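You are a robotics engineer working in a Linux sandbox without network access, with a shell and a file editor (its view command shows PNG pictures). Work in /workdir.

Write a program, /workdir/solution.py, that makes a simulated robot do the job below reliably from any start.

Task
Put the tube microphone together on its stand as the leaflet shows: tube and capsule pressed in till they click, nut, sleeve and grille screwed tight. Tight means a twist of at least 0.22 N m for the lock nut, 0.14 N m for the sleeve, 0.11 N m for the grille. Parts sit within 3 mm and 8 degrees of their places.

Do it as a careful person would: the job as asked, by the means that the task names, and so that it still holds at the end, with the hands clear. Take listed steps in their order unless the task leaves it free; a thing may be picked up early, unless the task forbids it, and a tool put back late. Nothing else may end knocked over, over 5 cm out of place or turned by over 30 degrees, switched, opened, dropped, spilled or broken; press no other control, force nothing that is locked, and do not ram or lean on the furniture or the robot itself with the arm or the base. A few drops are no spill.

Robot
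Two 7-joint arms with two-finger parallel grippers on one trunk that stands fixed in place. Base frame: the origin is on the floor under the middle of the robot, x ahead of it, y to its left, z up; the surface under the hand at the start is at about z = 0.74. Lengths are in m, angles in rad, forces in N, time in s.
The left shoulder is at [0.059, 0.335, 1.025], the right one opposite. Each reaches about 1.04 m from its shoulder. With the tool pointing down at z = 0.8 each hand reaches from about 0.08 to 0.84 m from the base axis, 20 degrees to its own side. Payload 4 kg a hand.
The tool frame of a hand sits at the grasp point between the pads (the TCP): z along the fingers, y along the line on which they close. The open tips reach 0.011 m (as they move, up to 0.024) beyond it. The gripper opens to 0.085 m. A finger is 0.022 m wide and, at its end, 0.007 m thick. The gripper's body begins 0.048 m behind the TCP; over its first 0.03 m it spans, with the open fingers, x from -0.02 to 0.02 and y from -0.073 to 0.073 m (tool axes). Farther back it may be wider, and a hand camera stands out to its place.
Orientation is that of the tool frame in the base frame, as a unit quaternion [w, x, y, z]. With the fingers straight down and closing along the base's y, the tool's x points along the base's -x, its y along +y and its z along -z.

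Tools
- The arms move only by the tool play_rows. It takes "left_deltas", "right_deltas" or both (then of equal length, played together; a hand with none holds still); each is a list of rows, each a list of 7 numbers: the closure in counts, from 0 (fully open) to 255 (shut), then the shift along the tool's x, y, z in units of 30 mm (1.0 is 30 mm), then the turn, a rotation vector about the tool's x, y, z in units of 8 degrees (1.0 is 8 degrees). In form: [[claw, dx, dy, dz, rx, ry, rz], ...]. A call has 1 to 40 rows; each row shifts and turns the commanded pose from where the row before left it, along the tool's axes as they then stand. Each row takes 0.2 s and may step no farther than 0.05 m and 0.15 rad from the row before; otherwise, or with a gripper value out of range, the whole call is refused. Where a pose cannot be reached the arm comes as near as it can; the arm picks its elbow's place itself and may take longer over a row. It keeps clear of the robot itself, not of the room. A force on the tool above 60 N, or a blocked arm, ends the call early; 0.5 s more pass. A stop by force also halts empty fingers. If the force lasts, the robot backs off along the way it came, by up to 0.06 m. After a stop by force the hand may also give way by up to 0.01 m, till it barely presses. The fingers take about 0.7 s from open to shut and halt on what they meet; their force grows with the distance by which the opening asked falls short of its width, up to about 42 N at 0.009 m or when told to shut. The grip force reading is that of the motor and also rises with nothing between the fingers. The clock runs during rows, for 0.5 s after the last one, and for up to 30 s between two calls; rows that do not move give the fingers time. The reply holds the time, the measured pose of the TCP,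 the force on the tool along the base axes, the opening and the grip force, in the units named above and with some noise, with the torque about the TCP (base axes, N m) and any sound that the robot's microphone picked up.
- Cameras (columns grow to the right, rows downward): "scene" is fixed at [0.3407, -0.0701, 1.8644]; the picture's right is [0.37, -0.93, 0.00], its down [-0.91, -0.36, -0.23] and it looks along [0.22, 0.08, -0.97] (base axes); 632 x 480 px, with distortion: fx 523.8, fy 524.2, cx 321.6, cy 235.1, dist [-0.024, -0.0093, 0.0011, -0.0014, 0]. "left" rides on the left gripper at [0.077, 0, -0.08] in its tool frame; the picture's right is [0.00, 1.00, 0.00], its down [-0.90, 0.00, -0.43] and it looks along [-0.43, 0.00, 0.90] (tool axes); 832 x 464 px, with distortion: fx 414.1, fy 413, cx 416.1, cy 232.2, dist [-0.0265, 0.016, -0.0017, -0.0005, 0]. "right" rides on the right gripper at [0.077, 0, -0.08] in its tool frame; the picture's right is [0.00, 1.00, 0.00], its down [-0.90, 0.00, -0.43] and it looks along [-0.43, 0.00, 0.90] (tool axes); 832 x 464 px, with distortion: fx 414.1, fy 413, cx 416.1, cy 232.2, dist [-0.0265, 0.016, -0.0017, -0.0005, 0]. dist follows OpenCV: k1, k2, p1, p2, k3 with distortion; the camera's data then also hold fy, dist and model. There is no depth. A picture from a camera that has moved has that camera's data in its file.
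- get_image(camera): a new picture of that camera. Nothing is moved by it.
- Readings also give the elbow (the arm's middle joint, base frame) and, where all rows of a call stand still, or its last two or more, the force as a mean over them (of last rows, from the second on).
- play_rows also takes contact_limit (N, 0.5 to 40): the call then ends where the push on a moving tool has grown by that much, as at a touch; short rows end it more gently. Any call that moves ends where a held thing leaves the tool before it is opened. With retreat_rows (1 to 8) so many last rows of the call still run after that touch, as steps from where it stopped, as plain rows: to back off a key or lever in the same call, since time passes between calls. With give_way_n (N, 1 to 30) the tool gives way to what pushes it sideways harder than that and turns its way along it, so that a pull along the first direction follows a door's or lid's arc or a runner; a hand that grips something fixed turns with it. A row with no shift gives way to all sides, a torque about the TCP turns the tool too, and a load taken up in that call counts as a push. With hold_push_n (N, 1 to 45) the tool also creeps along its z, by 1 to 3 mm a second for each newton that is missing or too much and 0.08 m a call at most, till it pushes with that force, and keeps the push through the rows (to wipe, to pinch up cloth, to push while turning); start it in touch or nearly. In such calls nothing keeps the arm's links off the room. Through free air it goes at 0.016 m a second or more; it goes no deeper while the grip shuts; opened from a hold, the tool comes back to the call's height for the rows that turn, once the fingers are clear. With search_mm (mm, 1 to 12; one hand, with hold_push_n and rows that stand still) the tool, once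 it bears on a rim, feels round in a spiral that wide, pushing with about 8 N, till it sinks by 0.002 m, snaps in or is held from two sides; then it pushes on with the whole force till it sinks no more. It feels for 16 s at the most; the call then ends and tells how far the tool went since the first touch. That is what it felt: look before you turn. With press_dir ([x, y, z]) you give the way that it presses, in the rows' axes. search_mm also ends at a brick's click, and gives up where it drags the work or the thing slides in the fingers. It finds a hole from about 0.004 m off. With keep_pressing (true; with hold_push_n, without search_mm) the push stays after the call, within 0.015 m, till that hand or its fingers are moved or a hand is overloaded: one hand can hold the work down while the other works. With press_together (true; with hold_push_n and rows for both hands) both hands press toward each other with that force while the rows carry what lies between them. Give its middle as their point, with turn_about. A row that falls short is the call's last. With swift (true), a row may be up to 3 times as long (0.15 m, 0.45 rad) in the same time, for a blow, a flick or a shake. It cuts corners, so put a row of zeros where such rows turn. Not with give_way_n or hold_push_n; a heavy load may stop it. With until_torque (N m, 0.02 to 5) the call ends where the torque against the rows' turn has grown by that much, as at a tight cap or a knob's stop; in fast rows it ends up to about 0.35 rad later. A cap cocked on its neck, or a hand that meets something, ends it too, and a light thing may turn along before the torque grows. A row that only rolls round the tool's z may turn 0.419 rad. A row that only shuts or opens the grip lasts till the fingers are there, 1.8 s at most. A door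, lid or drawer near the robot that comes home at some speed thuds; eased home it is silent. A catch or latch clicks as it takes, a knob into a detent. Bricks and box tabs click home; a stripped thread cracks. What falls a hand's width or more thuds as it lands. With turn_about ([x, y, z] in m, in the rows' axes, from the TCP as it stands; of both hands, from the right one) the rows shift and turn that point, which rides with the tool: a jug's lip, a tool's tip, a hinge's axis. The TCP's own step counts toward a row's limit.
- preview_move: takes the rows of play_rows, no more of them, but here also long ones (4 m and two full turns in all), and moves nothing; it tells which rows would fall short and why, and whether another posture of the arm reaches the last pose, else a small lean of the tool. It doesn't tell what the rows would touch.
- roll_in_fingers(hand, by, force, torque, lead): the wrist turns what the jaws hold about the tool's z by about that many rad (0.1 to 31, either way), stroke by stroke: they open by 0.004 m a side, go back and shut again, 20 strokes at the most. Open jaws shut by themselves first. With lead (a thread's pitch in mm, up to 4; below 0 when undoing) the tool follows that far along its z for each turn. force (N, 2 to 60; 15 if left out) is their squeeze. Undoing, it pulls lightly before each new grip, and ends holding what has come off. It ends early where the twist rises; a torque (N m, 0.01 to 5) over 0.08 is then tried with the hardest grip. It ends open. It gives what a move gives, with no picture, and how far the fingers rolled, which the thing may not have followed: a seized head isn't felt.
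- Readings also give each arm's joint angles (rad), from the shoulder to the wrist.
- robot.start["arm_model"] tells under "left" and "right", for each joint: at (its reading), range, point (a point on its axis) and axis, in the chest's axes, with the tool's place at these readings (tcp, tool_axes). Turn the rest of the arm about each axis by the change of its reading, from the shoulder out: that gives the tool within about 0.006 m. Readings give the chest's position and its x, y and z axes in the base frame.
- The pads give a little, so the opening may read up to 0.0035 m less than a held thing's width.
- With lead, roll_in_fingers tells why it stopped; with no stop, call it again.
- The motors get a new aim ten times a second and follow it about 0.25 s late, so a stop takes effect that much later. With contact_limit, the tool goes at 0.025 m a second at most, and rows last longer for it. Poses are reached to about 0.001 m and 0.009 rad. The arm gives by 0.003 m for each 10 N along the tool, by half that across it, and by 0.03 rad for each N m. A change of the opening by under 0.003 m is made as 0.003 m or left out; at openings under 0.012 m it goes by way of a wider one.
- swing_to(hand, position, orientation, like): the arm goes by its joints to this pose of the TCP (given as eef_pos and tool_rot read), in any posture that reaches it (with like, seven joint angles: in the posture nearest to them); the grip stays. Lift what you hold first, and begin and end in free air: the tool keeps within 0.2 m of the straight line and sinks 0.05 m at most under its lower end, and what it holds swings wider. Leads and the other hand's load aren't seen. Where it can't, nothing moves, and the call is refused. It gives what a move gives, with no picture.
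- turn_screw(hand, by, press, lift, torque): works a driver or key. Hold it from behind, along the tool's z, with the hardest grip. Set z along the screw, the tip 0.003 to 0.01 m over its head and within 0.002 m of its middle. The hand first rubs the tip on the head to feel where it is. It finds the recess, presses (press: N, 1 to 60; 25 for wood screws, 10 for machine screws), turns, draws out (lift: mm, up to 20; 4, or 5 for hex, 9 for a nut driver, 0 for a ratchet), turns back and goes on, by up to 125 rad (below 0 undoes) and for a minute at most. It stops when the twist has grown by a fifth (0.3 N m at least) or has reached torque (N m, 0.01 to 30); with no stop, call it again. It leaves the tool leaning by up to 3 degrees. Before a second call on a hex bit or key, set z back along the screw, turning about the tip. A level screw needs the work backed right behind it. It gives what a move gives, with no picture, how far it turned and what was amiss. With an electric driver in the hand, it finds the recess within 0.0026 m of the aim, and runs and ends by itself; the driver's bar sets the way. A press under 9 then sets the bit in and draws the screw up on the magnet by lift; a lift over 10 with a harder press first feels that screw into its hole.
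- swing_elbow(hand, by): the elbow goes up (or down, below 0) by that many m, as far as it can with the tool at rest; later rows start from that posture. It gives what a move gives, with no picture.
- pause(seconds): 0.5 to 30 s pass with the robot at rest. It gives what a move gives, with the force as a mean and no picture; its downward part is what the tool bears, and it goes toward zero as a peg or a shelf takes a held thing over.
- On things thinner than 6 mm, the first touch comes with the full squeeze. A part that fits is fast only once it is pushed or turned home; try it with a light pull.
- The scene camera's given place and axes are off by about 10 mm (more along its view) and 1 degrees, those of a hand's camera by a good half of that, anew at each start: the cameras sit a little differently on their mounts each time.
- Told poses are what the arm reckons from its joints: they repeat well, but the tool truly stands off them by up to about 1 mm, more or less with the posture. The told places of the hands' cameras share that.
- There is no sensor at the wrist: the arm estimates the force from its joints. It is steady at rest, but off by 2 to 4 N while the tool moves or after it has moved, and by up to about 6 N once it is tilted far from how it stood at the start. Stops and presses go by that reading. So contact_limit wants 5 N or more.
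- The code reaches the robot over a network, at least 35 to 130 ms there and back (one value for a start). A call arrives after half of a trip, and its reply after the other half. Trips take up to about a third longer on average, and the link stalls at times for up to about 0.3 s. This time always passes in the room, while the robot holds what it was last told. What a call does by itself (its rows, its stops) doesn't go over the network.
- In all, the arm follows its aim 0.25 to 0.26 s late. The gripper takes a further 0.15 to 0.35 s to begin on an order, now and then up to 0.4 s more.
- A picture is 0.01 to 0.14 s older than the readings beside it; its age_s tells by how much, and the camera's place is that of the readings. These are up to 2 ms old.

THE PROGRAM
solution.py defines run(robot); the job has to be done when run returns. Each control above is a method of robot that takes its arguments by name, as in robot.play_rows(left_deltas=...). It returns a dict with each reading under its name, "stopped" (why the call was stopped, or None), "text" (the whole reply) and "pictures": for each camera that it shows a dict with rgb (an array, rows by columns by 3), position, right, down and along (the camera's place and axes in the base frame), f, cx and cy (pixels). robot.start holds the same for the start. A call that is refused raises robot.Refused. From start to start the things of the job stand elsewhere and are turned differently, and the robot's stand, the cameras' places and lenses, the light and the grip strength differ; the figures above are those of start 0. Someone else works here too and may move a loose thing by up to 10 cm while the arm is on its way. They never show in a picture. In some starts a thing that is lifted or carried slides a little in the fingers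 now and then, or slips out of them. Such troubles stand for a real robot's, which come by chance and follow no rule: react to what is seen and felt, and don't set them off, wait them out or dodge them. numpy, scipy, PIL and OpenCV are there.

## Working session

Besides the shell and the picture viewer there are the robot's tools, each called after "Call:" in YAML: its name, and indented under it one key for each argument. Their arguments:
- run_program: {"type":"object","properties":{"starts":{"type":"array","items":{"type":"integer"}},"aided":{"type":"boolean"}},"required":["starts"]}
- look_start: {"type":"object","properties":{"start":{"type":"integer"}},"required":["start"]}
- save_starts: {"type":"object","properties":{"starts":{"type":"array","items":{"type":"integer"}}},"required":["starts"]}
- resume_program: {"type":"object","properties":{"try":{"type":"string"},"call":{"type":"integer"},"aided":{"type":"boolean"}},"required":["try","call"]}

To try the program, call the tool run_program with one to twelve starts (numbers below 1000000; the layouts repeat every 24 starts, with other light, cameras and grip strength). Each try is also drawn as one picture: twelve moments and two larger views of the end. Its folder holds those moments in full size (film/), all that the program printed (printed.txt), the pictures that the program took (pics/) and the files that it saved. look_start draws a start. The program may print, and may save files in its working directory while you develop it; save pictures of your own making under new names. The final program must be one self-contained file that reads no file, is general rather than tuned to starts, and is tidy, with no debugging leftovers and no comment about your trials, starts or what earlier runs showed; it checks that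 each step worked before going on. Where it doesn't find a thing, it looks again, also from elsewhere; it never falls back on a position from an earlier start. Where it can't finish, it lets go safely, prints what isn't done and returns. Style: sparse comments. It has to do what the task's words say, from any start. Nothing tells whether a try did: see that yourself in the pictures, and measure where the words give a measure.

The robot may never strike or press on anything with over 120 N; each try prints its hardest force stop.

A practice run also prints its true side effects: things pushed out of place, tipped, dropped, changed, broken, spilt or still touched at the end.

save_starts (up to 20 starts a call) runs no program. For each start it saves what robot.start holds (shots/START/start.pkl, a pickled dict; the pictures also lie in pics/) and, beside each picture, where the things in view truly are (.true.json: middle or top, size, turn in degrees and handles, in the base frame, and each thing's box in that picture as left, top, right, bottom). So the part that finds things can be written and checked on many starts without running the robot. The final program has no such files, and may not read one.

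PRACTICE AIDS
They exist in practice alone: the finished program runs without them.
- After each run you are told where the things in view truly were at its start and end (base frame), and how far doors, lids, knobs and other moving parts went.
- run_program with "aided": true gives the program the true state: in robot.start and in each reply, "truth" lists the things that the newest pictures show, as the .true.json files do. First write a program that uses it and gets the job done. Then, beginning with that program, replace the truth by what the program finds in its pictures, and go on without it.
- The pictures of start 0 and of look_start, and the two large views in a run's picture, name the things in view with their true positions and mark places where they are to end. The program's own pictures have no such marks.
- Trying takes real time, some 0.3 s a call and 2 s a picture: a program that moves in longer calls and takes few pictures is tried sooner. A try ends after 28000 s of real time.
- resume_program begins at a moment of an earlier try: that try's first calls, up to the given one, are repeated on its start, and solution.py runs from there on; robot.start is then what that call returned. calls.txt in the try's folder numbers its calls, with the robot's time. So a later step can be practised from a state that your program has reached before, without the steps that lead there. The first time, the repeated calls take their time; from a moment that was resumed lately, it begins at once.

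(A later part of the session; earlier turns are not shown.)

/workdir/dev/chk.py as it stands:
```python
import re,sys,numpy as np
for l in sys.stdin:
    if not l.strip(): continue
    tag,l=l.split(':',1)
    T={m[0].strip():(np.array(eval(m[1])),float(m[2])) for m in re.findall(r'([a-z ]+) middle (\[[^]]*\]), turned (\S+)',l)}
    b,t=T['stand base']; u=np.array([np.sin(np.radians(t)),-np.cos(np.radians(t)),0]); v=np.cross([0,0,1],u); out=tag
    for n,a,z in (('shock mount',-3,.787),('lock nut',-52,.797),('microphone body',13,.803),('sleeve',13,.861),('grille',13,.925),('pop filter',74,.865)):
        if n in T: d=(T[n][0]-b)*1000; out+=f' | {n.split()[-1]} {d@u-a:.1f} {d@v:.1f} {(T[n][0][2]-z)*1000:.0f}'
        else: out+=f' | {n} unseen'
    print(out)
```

View /workdir/pics/a.png

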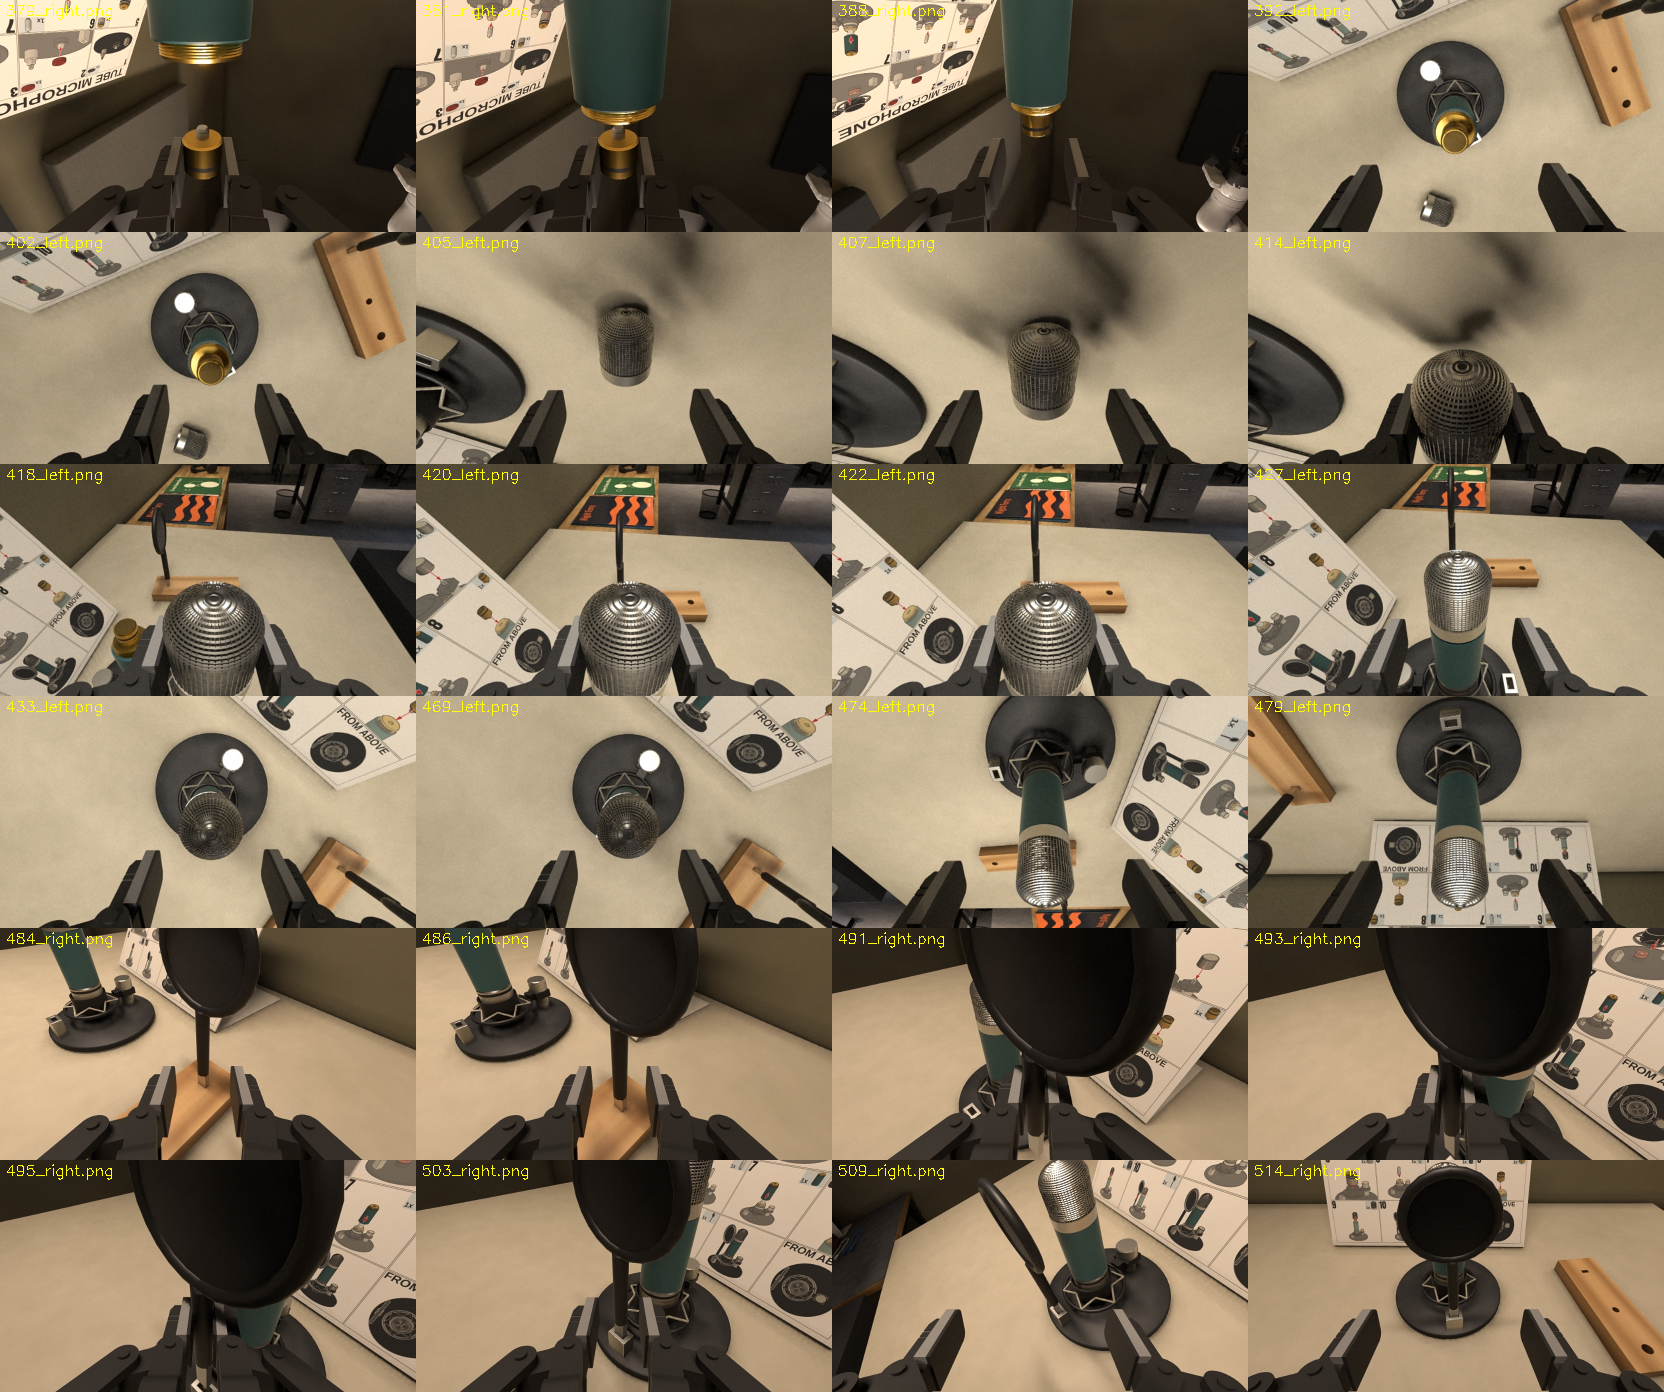

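View /workdir/runs/055_start741/film.png

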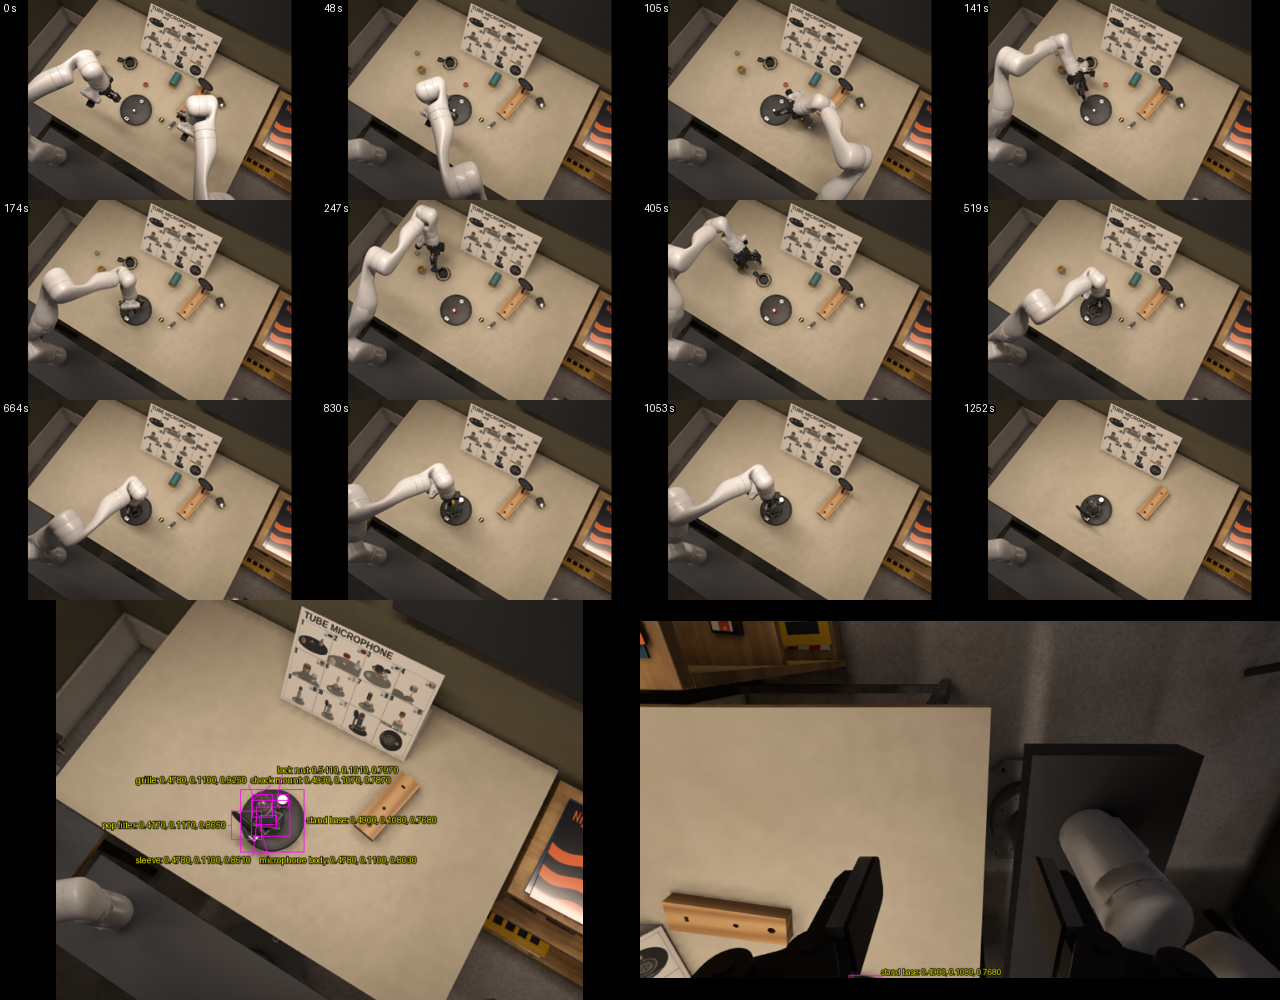

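Call:
run_program:
  starts: [794,795,796,797,798,799]

```text
start 794: the program ran to its end; ended at 1208 s after 425 calls; force stops 0; side effects: none; picture: runs/056_start794/film.png
truly, at the start (base frame, m): stand base middle [0.514, 0.235, 0.768], turned 13.0 degrees; rubber ring middle [0.667, 0.164, 0.745], turned 130.0 degrees; shock mount middle [0.706, 0.321, 0.751], turned 91.0 degrees; microphone body middle [0.634, 0.458, 0.763], turned -159.0 degrees; pop filter middle [0.698, -0.111, 0.851], turned -97.0 degrees; lock nut middle [0.725, 0.087, 0.749], turned -62.0 degrees; vacuum tube middle [0.531, -0.041, 0.75], turned -17.0 degrees; sleeve middle [0.658, -0.006, 0.763], turned 0.0 degrees; capsule middle [0.464, -0.045, 0.752], turned 45.0 degrees; grille middle [0.493, -0.237, 0.763], turned 123.0 degrees; parts holder middle [0.628, -0.103, 0.752], turned -97.0 degrees
truly, at the end (base frame, m): stand base middle [0.514, 0.234, 0.768], turned 13.0 degrees; shock mount middle [0.513, 0.237, 0.787], turned 13.0 degrees; microphone body middle [0.518, 0.222, 0.803], turned 142.0 degrees; pop filter middle [0.531, 0.162, 0.865], turned 13.0 degrees; lock nut middle [0.503, 0.285, 0.797], turned -90.0 degrees; sleeve middle [0.518, 0.222, 0.861], turned 81.0 degrees; grille middle [0.518, 0.222, 0.925], turned -108.0 degrees
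ring: it is not where it was; trying again
ring: it could not be lifted: stopped in row 6 (left hand): the held thing left the tool; the commanded pose is now the measured one; trying again
ring: it is not on its seat; trying again
The microphone is assembled.

start 795: the program ran to its end; ended at 1107 s after 390 calls; force stops 0; side effects: none; picture: runs/056_start795/film.png
truly, at the start (base frame, m): stand base middle [0.686, 0.17, 0.768], turned -75.0 degrees; rubber ring middle [0.523, 0.139, 0.745], turned -86.0 degrees; shock mount middle [0.719, 0.38, 0.751], turned 72.0 degrees; microphone body middle [0.55, 0.329, 0.763], turned 99.0 degrees; pop filter middle [0.774, -0.084, 0.851], turned -80.0 degrees; lock nut middle [0.51, 0.204, 0.749], turned -56.0 degrees; vacuum tube middle [0.629, 0.018, 0.75], turned 45.0 degrees; sleeve middle [0.429, 0.057, 0.763], turned -37.0 degrees; capsule middle [0.528, 0.095, 0.752], turned -177.0 degrees; grille middle [0.645, -0.249, 0.763], turned -39.0 degrees
truly, at the end (base frame, m): stand base middle [0.687, 0.169, 0.768], turned -75.0 degrees; shock mount middle [0.689, 0.17, 0.787], turned -75.0 degrees; microphone body middle [0.675, 0.167, 0.803], turned 26.0 degrees; pop filter middle [0.615, 0.151, 0.865], turned -76.0 degrees; lock nut middle [0.737, 0.183, 0.797], turned -18.0 degrees; sleeve middle [0.675, 0.167, 0.861], turned -173.0 degrees; grille middle [0.675, 0.167, 0.925], turned -117.0 degrees
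grille: it is not where it was; trying again
The microphone is assembled.

start 796: the program ran to its end; ended at 1212 s after 425 calls; force stops 0; side effects: none; picture: runs/056_start796/film.png
truly, at the start (base frame, m): stand base middle [0.541, 0.026, 0.768], turned -176.0 degrees; rubber ring middle [0.618, 0.513, 0.745], turned 1.0 degrees; shock mount middle [0.589, 0.364, 0.751], turned 70.0 degrees; microphone body middle [0.796, 0.426, 0.763], turned -152.0 degrees; pop filter middle [0.717, -0.184, 0.851], turned -87.0 degrees; lock nut middle [0.598, 0.26, 0.749], turned -26.0 degrees; vacuum tube middle [0.605, -0.119, 0.75], turned -154.0 degrees; sleeve middle [0.735, 0.145, 0.763], turned -65.0 degrees; capsule middle [0.599, -0.266, 0.752], turned 52.0 degrees; grille middle [0.722, -0.056, 0.763], turned -40.0 degrees; parts holder middle [0.648, -0.187, 0.752], turned -87.0 degrees
truly, at the end (base frame, m): stand base middle [0.541, 0.025, 0.768], turned -176.0 degrees; shock mount middle [0.542, 0.022, 0.787], turned -176.0 degrees; microphone body middle [0.54, 0.038, 0.803], turned 63.0 degrees; pop filter middle [0.536, 0.1, 0.865], turned -176.0 degrees; lock nut middle [0.545, -0.026, 0.797], turned 8.0 degrees; sleeve middle [0.54, 0.038, 0.861], turned -13.0 degrees; grille middle [0.54, 0.038, 0.925], turned 12.0 degrees
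grille: it is not on its seat; trying again
The microphone is assembled.

start 797: the program ran to its end; ended at 1244 s after 422 calls; force stops 0; side effects: none; picture: runs/056_start797/film.png
truly, at the start (base frame, m): stand base middle [0.71, 0.147, 0.768], turned 95.0 degrees; rubber ring middle [0.73, 0.341, 0.745], turned 74.0 degrees; shock mount middle [0.487, 0.39, 0.751], turned -53.0 degrees; microphone body middle [0.535, 0.221, 0.763], turned 131.0 degrees; pop filter middle [0.861, -0.139, 0.851], turned -91.0 degrees; lock nut middle [0.696, 0.507, 0.749], turned -61.0 degrees; vacuum tube middle [0.507, 0.157, 0.75], turned 5.0 degrees; sleeve middle [0.7, -0.001, 0.763], turned -13.0 degrees; capsule middle [0.524, -0.115, 0.752], turned 159.0 degrees; grille middle [0.549, 0.04, 0.763], turned -54.0 degrees
truly, at the end (base frame, m): stand base middle [0.711, 0.147, 0.768], turned 95.0 degrees; shock mount middle [0.708, 0.146, 0.787], turned 94.0 degrees; microphone body middle [0.724, 0.148, 0.803], turned 108.0 degrees; pop filter middle [0.785, 0.154, 0.865], turned -84.0 degrees; lock nut middle [0.659, 0.142, 0.797], turned -79.0 degrees; sleeve middle [0.724, 0.148, 0.861], turned -155.0 degrees; grille middle [0.724, 0.148, 0.925], turned -96.0 degrees
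nut: it is not where it was; trying again
grille: the left arm was stopped: stopped (left hand): the held thing left the tool; the commanded pose is now the measured one; trying again
The microphone is assembled.

start 798: the program ran to its end; ended at 1326 s after 500 calls; force stops 0; side effects: none; picture: runs/056_start798/film.png
truly, at the start (base frame, m): stand base middle [0.713, 0.056, 0.768], turned -80.0 degrees; rubber ring middle [0.686, 0.353, 0.745], turned -81.0 degrees; shock mount middle [0.577, 0.402, 0.751], turned 8.0 degrees; microphone body middle [0.696, 0.237, 0.763], turned 29.0 degrees; pop filter middle [0.657, -0.14, 0.851], turned -54.0 degrees; lock nut middle [0.483, 0.208, 0.749], turned 173.0 degrees; vacuum tube middle [0.568, 0.108, 0.75], turned -57.0 degrees; sleeve middle [0.452, 0.036, 0.763], turned 17.0 degrees; capsule middle [0.803, -0.091, 0.752], turned -168.0 degrees; grille middle [0.56, -0.012, 0.763], turned 95.0 degrees; parts holder middle [0.6, -0.181, 0.752], turned -54.0 degrees
truly, at the end (base frame, m): stand base middle [0.713, 0.056, 0.768], turned -80.0 degrees; shock mount middle [0.716, 0.057, 0.787], turned -79.0 degrees; microphone body middle [0.701, 0.054, 0.803], turned -54.0 degrees; pop filter middle [0.642, 0.043, 0.865], turned -80.0 degrees; lock nut middle [0.765, 0.065, 0.797], turned 41.0 degrees; sleeve middle [0.701, 0.054, 0.861], turned 168.0 degrees; grille middle [0.701, 0.054, 0.925], turned -144.0 degrees
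grille: it is not where it was; trying again
The microphone is assembled.

start 799: the program ran to its end; ended at 1502 s after 480 calls; force stops 0; side effects: none; picture: runs/056_start799/film.png
truly, at the start (base frame, m): stand base middle [0.629, 0.072, 0.768], turned -179.0 degrees; rubber ring middle [0.459, 0.184, 0.745], turned -85.0 degrees; shock mount middle [0.646, 0.459, 0.751], turned 128.0 degrees; microphone body middle [0.609, 0.246, 0.763], turned 131.0 degrees; pop filter middle [0.762, -0.103, 0.851], turned -59.0 degrees; lock nut middle [0.483, -0.003, 0.749], turned 144.0 degrees; vacuum tube middle [0.657, -0.111, 0.75], turned -63.0 degrees; sleeve middle [0.507, -0.105, 0.763], turned -117.0 degrees; capsule middle [0.556, -0.173, 0.752], turned -164.0 degrees; grille middle [0.774, 0.062, 0.763], turned 147.0 degrees; parts holder middle [0.702, -0.139, 0.752], turned -59.0 degrees
truly, at the end (base frame, m): stand base middle [0.629, 0.072, 0.768], turned -179.0 degrees; shock mount middle [0.63, 0.069, 0.787], turned -180.0 degrees; microphone body middle [0.631, 0.085, 0.803], turned 169.0 degrees; pop filter middle [0.627, 0.146, 0.865], turned -179.0 degrees; lock nut middle [0.63, 0.02, 0.797], turned 141.0 degrees; sleeve middle [0.631, 0.085, 0.861], turned 147.0 degrees; grille middle [0.631, 0.085, 0.925], turned -146.0 degrees
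mount: it could not be lifted: stopped in row 7 (left hand): the held thing left the tool; the commanded pose is now the measured one; trying again
The microphone is assembled.
```

```bash
cd /workdir && python3 dev/chk.py <<'E'
794: stand base middle [0.514, 0.234, 0.768], turned 13.0 degrees; shock mount middle [0.513, 0.237, 0.787], turned 13.0 degrees; microphone body middle [0.518, 0.222, 0.803], turned 142.0 degrees; pop filter middle [0.531, 0.162, 0.865], turned 13.0 degrees; lock nut middle [0.503, 0.285, 0.797], turned -90.0 degrees; sleeve middle [0.518, 0.222, 0.861], turned 81.0 degrees; grille middle [0.518, 0.222, 0.925], turned -108.0 degrees
795: stand base middle [0.687, 0.169, 0.768], turned -75.0 degrees; shock mount middle [0.689, 0.17, 0.787], turned -75.0 degrees; microphone body middle [0.675, 0.167, 0.803], turned 26.0 degrees; pop filter middle [0.615, 0.151, 0.865], turned -76.0 degrees; lock nut middle [0.737, 0.183, 0.797], turned -18.0 degrees; sleeve middle [0.675, 0.167, 0.861], turned -173.0 degrees; grille middle [0.675, 0.167, 0.925], turned -117.0 degrees
796: stand base middle [0.541, 0.025, 0.768], turned -176.0 degrees; shock mount middle [0.542, 0.022, 0.787], turned -176.0 degrees; microphone body middle [0.54, 0.038, 0.803], turned 63.0 degrees; pop filter middle [0.536, 0.1, 0.865], turned -176.0 degrees; lock nut middle [0.545, -0.026, 0.797], turned 8.0 degrees; sleeve middle [0.54, 0.038, 0.861], turned -13.0 degrees; grille middle [0.54, 0.038, 0.925], turned 12.0 degrees
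797: stand base middle [0.711, 0.147, 0.768], turned 95.0 degrees; shock mount middle [0.708, 0.146, 0.787], turned 94.0 degrees; microphone body middle [0.724, 0.148, 0.803], turned 108.0 degrees; pop filter middle [0.785, 0.154, 0.865], turned -84.0 degrees; lock nut middle [0.659, 0.142, 0.797], turned -79.0 degrees; sleeve middle [0.724, 0.148, 0.861], turned -155.0 degrees; grille middle [0.724, 0.148, 0.925], turned -96.0 degrees
798: stand base middle [0.713, 0.056, 0.768], turned -80.0 degrees; shock mount middle [0.716, 0.057, 0.787], turned -79.0 degrees; microphone body middle [0.701, 0.054, 0.803], turned -54.0 degrees; pop filter middle [0.642, 0.043, 0.865], turned -80.0 degrees; lock nut middle [0.765, 0.065, 0.797], turned 41.0 degrees; sleeve middle [0.701, 0.054, 0.861], turned 168.0 degrees; grille middle [0.701, 0.054, 0.925], turned -144.0 degrees
799: stand base middle [0.629, 0.072, 0.768], turned -179.0 degrees; shock mount middle [0.63, 0.069, 0.787], turned -180.0 degrees; microphone body middle [0.631, 0.085, 0.803], turned 169.0 degrees; pop filter middle [0.627, 0.146, 0.865], turned -179.0 degrees; lock nut middle [0.63, 0.02, 0.797], turned 141.0 degrees; sleeve middle [0.631, 0.085, 0.861], turned 147.0 degrees; grille middle [0.631, 0.085, 0.925], turned -146.0 degrees
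E
cat > dev/sheet.py <<'E'
import glob,cv2,numpy as np,sys
run,a,n=sys.argv[1],int(sys.argv[2]),int(sys.argv[3])
fs=[f for f in sorted(glob.glob(f'/workdir/runs/{run}/pics/*.png')) if 'scene' not in f]
fs=fs[a:][:n]
ims=[]
for f in fs:
    im=cv2.resize(cv2.imread(f),(332,185)); cv2.putText(im,f.split('/')[-1],(5,15),0,0.5,(0,255,255),1); ims.append(im)
while len(ims)%5: ims.append(ims[0]*0)
cv2.imwrite(sys.argv[4] if len(sys.argv)>4 else '/workdir/pics/a.png',np.vstack([np.hstack(ims[i:i+5]) for i in range(0,len(ims),5)]))
E
python3 dev/sheet.py 056_start794 8 35 pics/a.png; python3 dev/sheet.py 056_start796 -40 35 pics/b.png
```

```text
794 | mount -0.1 -0.3 0 | nut -0.2 0.8 0 | body -0.4 1.2 0 | sleeve -0.4 1.2 0 | grille -0.4 1.2 0 | filter -0.0 0.4 0
795 | mount 0.8 -0.4 0 | nut 0.1 -0.6 0 | body -0.9 -1.2 0 | sleeve -0.9 -1.2 0 | grille -0.9 -1.2 0 | filter 0.2 -1.2 0
796 | mount -0.1 -0.8 0 | nut 0.8 -0.4 0 | body 0.0 0.1 0 | sleeve 0.0 0.1 0 | grille 0.0 0.1 0 | filter 1.2 -0.2 0
797 | mount -0.1 -0.7 0 | nut -0.2 -0.4 0 | body 0.0 -0.1 0 | sleeve 0.0 -0.1 0 | grille 0.0 -0.1 0 | filter 0.3 0.5 0
798 | mount -0.1 -0.5 0 | nut -0.8 0.2 0 | body -0.8 -0.1 0 | sleeve -0.8 -0.1 0 | grille -0.8 -0.1 0 | filter -1.8 0.5 0
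799 | mount -0.0 -0.9 0 | nut -0.0 -0.1 0 | body -0.0 -2.2 0 | sleeve -0.0 -2.2 0 | grille -0.0 -2.2 0 | filter 0.0 0.7 0
```

View /workdir/pics/a.png

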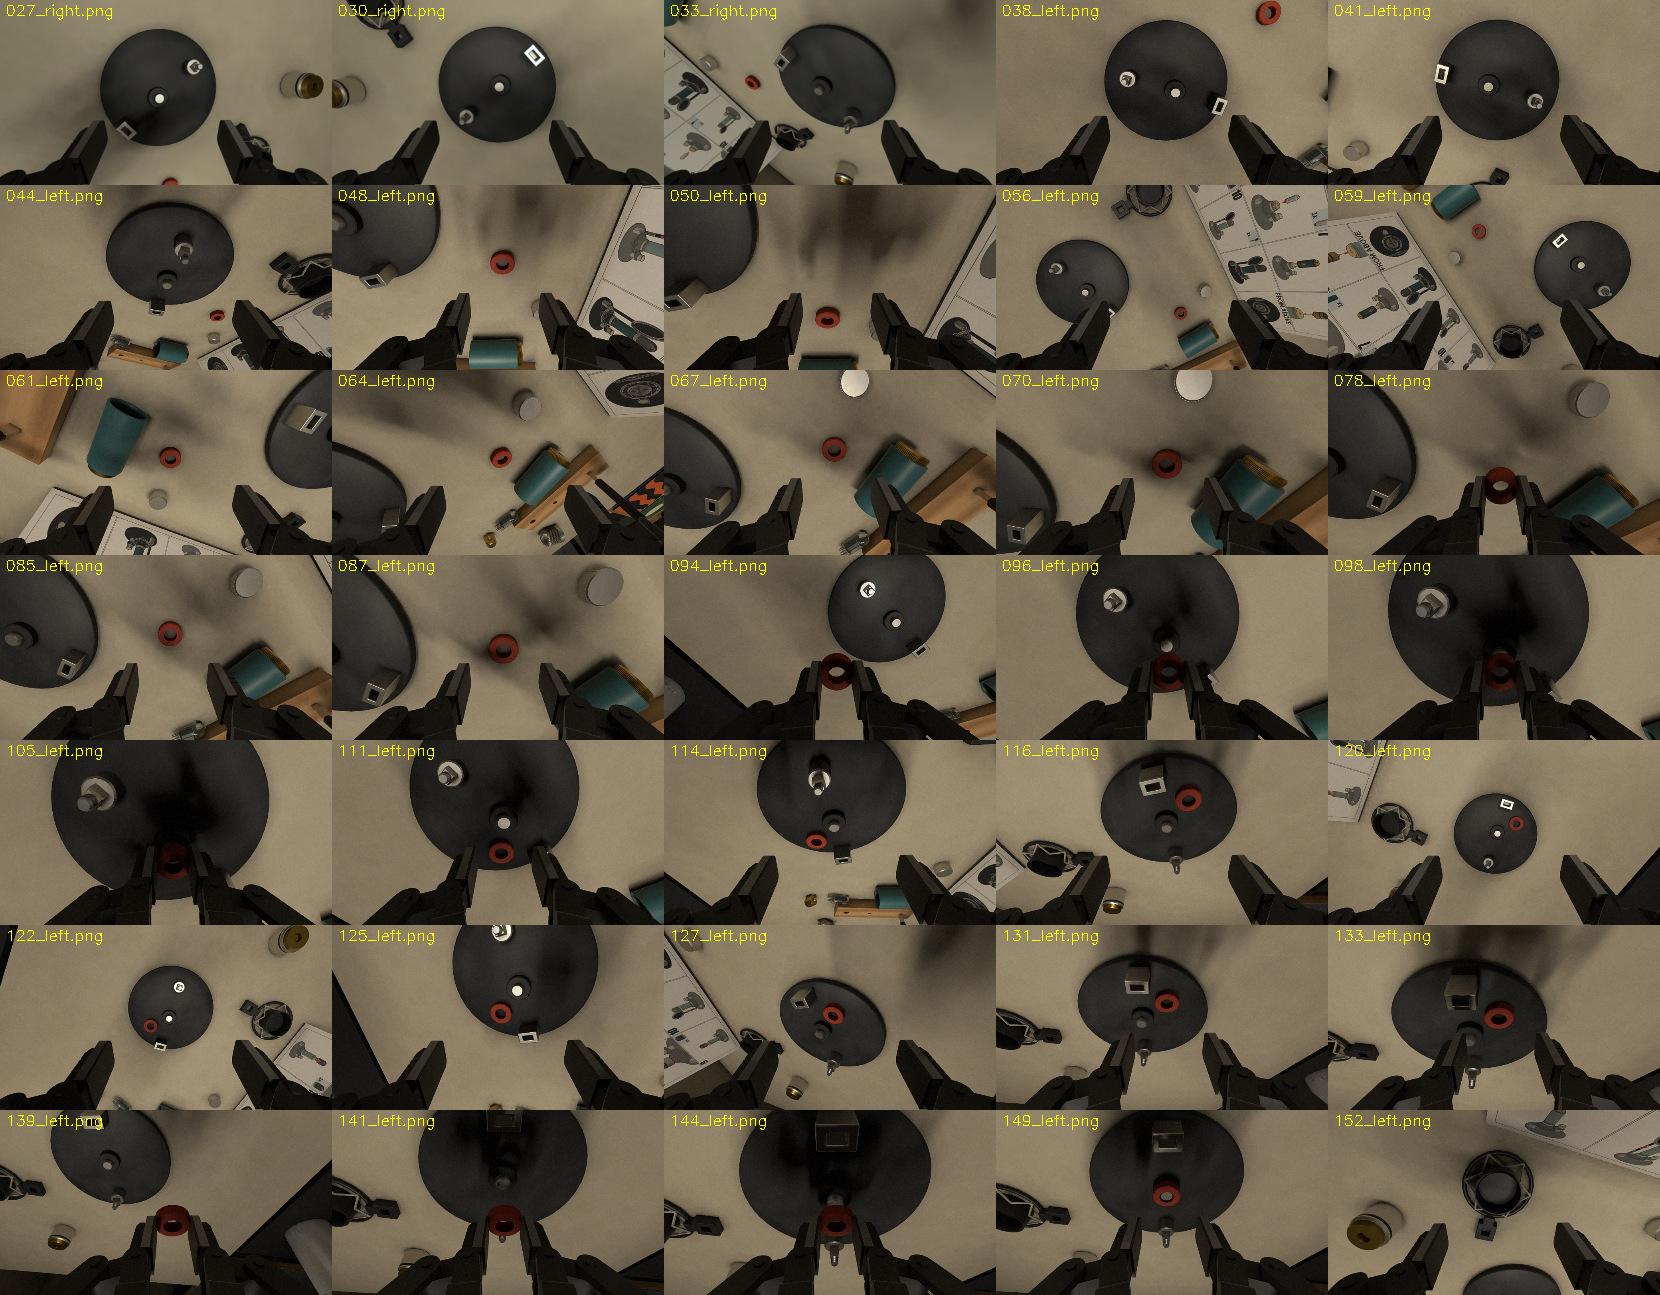

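View /workdir/pics/b.png

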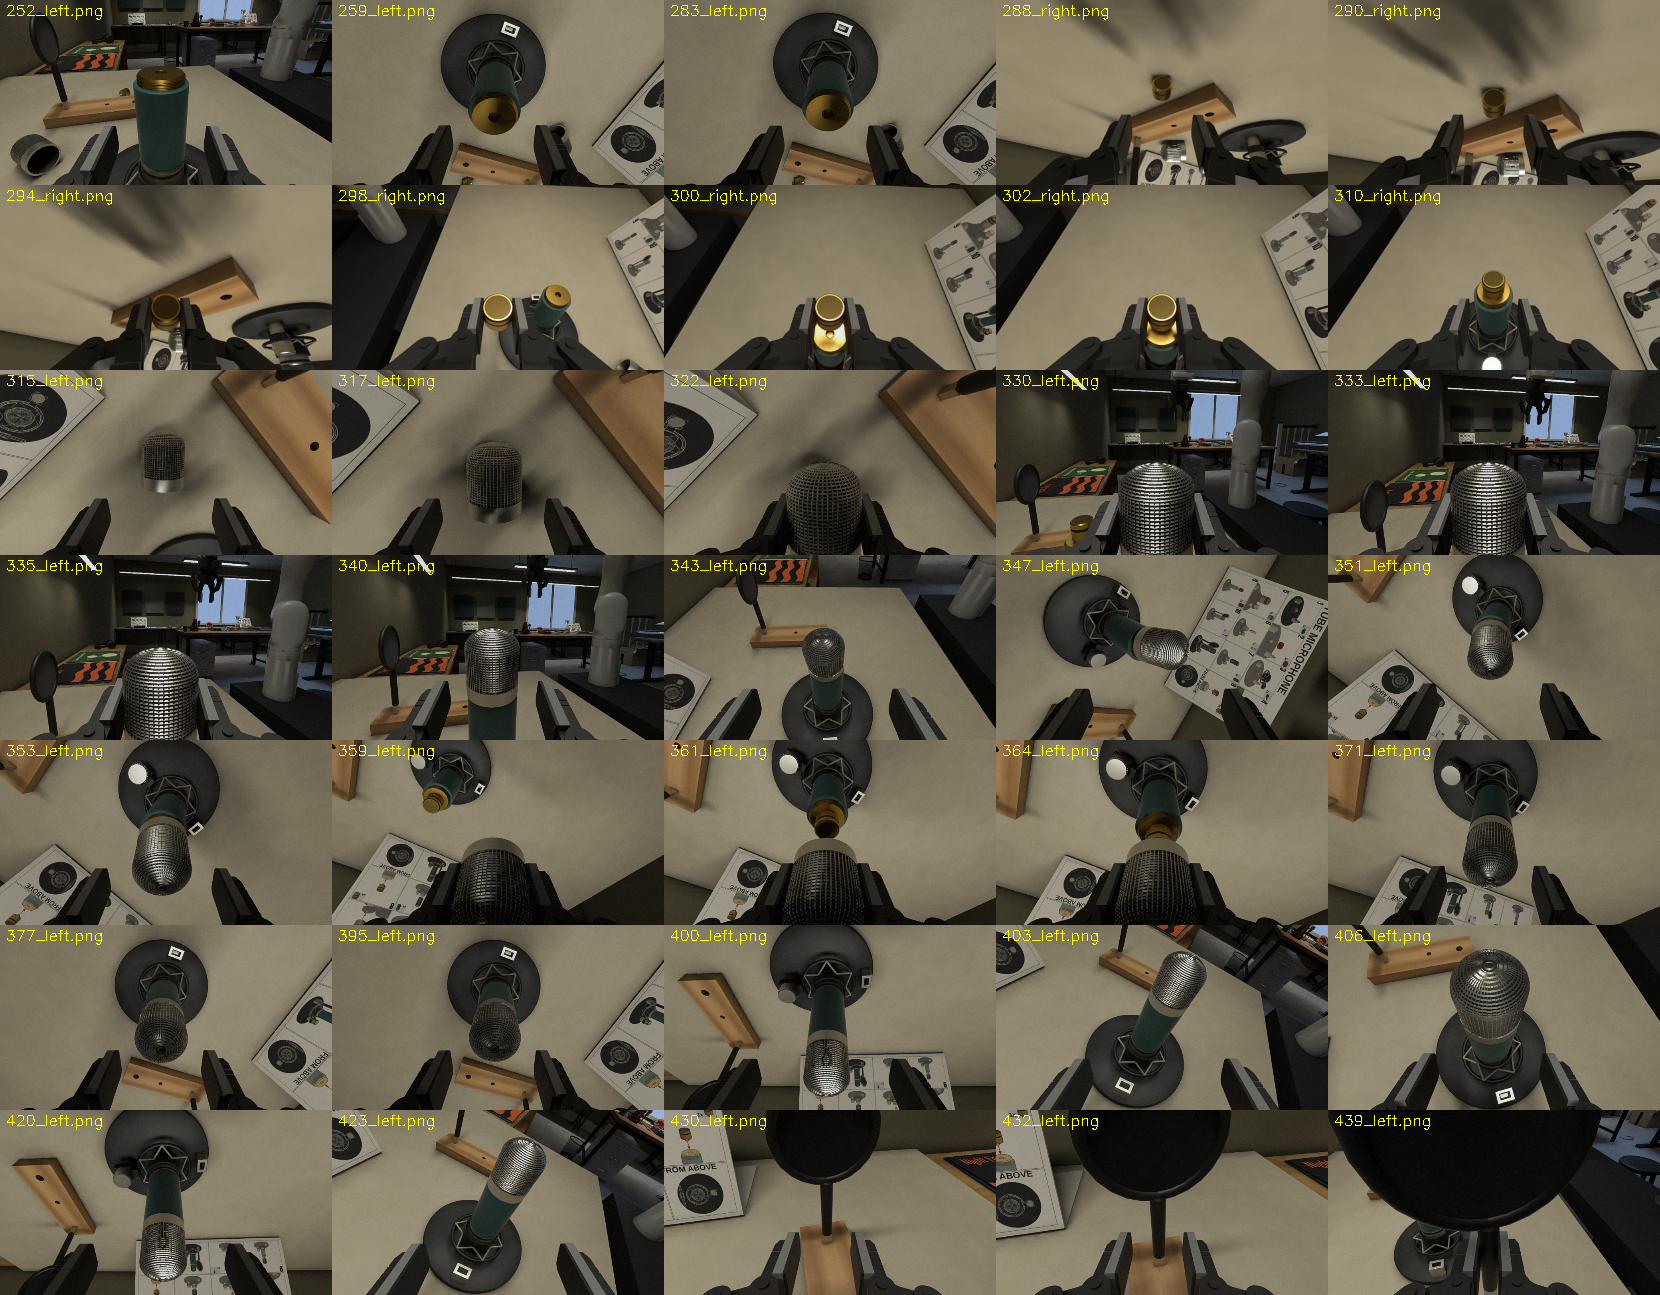

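```bash
cd /workdir && python3 dev/sheet.py 056_start799 -30 30 pics/a.png; grep -n "def true_up" -A62 solution.py; awk '{print}' runs/056_start799/calls.txt | tail -75 | tr '\n' ';'
```

```text
2341:    def true_up(self, name):
2342-        """The microphone has play in its cup, and the filter in its socket: sets one right while it is seen off its place."""
2343-        bench = self.bench
2344-        for allowed in (1.6, 2, 2.4):
2345-            plan = plan_hold(self.hands, bench, name) if bench.off_place(name) > allowed * MM else Plan()
2346-            if not np.isfinite(plan.cost):
2347-                break
2348-            hand, tool = plan.hand, self.reach_in(plan)
2349-            goal = bench.poses["base"] @ PARTS[name].seat @ inv(bench.pose(name)) @ tool
2350-            hand.move(tool, within=0.8 * MM)
2351-            hand.grip(plan.grasp.width - SQUEEZE)
2352-            if name != "filter":  # eases the weight off the cup
2353-                hand.slide(raised(tool, 1.5 * MM), step=0.001, contact_limit=12)
2354-                hand.slide(raised(goal, 1.5 * MM), step=0.001, contact_limit=12)
2355-            hand.slide(goal, step=0.001, contact_limit=12)
2356-            hand.grip(plan.pick.opening)
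2357-            hand.move(backed(hand.pose, 0.05), within=5 * MM)
2358-            if name == "filter":
2359-                self.inspect(hand, name)
2360-            else:
2361-                self.gauge_microphone(hand)
2362-        if bench.off_place(name) > 3 * MM:
2363-            raise Trouble("it stays off its place")
2364-
2365-    # ------------------------------------------------------------ pressing and screwing
2366-
2367-    def clicked(self):
2368-        return any(sound in self.hands[0].sounds for sound in ("snap", "click"))
2369-
2370-    def press(self, hand, tool, *forces):
2371-        """Pushes straight down to a pose's height with each of the forces in turn until it clicks, and eases off."""
2372-        at_rest, sway = hand.read("wrist_force"), 1.5 * MM * (hand.cargo == "filter")  # so that its foot cannot jam
2373-        for force in forces:
2374-            load = hand.read("wrist_force") - at_rest
2375-            more = np.clip(force - load[2], 2, 30)
2376-            depth = max(hand.pose[2, 3] - tool[2, 3], 0) + more / STIFFNESS
2377-            hand.sink(np.r_[GIVE * load[:2], -depth], max(float(more) + 6, 20), sway)
2378-            if self.clicked():
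2379-                break
2380-        hand.slide(hand.pose, step=0.006)
2381-
2382-    def push_home(self, name):
2383-        """Pushes on a seated part with the shut fingers; if that doesn't bring it down, it is to be taken off again."""
2384-        bench, plan = self.bench, plan_push(self.hands, self.bench, name)
2385-        if not np.isfinite(plan.cost):
2386-            raise Trouble("no hand can push on it")
2387-        hand, local = plan.hand, inv(bench.seat(name)) @ plan.pick.tool
2388-        proud = bench.pose(name)[2, 3] - bench.seat(name)[2, 3]
2389-        self.go(hand, raised(plan.pick.tool, 0.05), plan.pick.posture)
2390-        self.sight_base([hand.picture()], name)
2391-        hand.grip(0)
2392-        tool = bench.seat(name) @ local
2393-        hand.move(raised(tool, proud + 0.008), within=0.8 * MM)
2394-        self.lower(hand, tool)
2395-        if name not in PLUGS:
2396-            self.press(hand, tool, 25)
2397-        elif not self.clicked():
2398-            self.press(hand, tool, 12, 22, 31, 39, 46, 51)
2399-        hand.move(raised(tool, 0.05), within=5 * MM)
2400-        hand.grip(0.05)
2401-        silent = name in PLUGS and not self.clicked()
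2402-        if not self.inspect(hand, name, hand.picture()) or silent and name not in self.reseated:
2403-            self.reseated.add(name)
403 1268.6 s play_rows;404 1269.4 s play_rows;405 1287.4 s play_rows;406 1288.2 s play_rows;407 1306.4 s play_rows;408 1325.9 s play_rows;409 1340.3 s play_rows;410 1341.2 s play_rows;411 1346.5 s play_rows;412 1347.7 s play_rows;413 1348.7 s play_rows;414 1349.5 s play_rows;415 1352.7 s play_rows;416 1354.2 s play_rows;417 1355.0 s play_rows;418 1355.9 s play_rows;419 1356.7 s play_rows;420 1357.5 s play_rows;421 1358.3 s play_rows;422 1363.6 s play_rows;423 1366.3 s play_rows;424 1366.4 s get_image;425 1368.5 s swing_to;426 1378.3 s swing_to;427 1382.1 s swing_to;428 1383.7 s swing_to;429 1385.1 s play_rows;430 1385.3 s get_image;431 1391.0 s swing_to;432 1395.9 s swing_to;433 1397.2 s swing_to;434 1397.5 s get_image;435 1401.2 s play_rows;436 1406.1 s swing_to;437 1406.2 s get_image;438 1408.8 s play_rows;439 1409.0 s get_image;440 1411.4 s play_rows;441 1412.8 s play_rows;442 1415.5 s play_rows;443 1419.8 s swing_to;444 1423.0 s swing_to;445 1424.2 s swing_to;446 1427.4 s swing_to;447 1428.9 s swing_to;448 1429.0 s get_image;449 1432.1 s swing_to;450 1432.2 s get_image;451 1435.7 s play_rows;452 1435.8 s get_image;453 1438.7 s play_rows;454 1442.0 s play_rows;455 1448.2 s play_rows;456 1449.5 s play_rows;457 1450.6 s play_rows;458 1452.0 s play_rows;459 1454.7 s play_rows;460 1454.8 s get_image;461 1458.2 s swing_to;462 1459.4 s swing_to;463 1463.0 s swing_to;464 1465.2 s swing_to;465 1467.3 s swing_to;466 1474.4 s swing_to;467 1475.4 s swing_to;468 1477.5 s swing_to;469 1479.1 s play_rows;470 1479.2 s get_image;471 1481.9 s swing_to;472 1484.4 s swing_to;473 1487.0 s swing_to;474 1489.4 s swing_to;475 1489.6 s get_image;476 1497.9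 s play_rows;477 1502.3 s swing_to;
```

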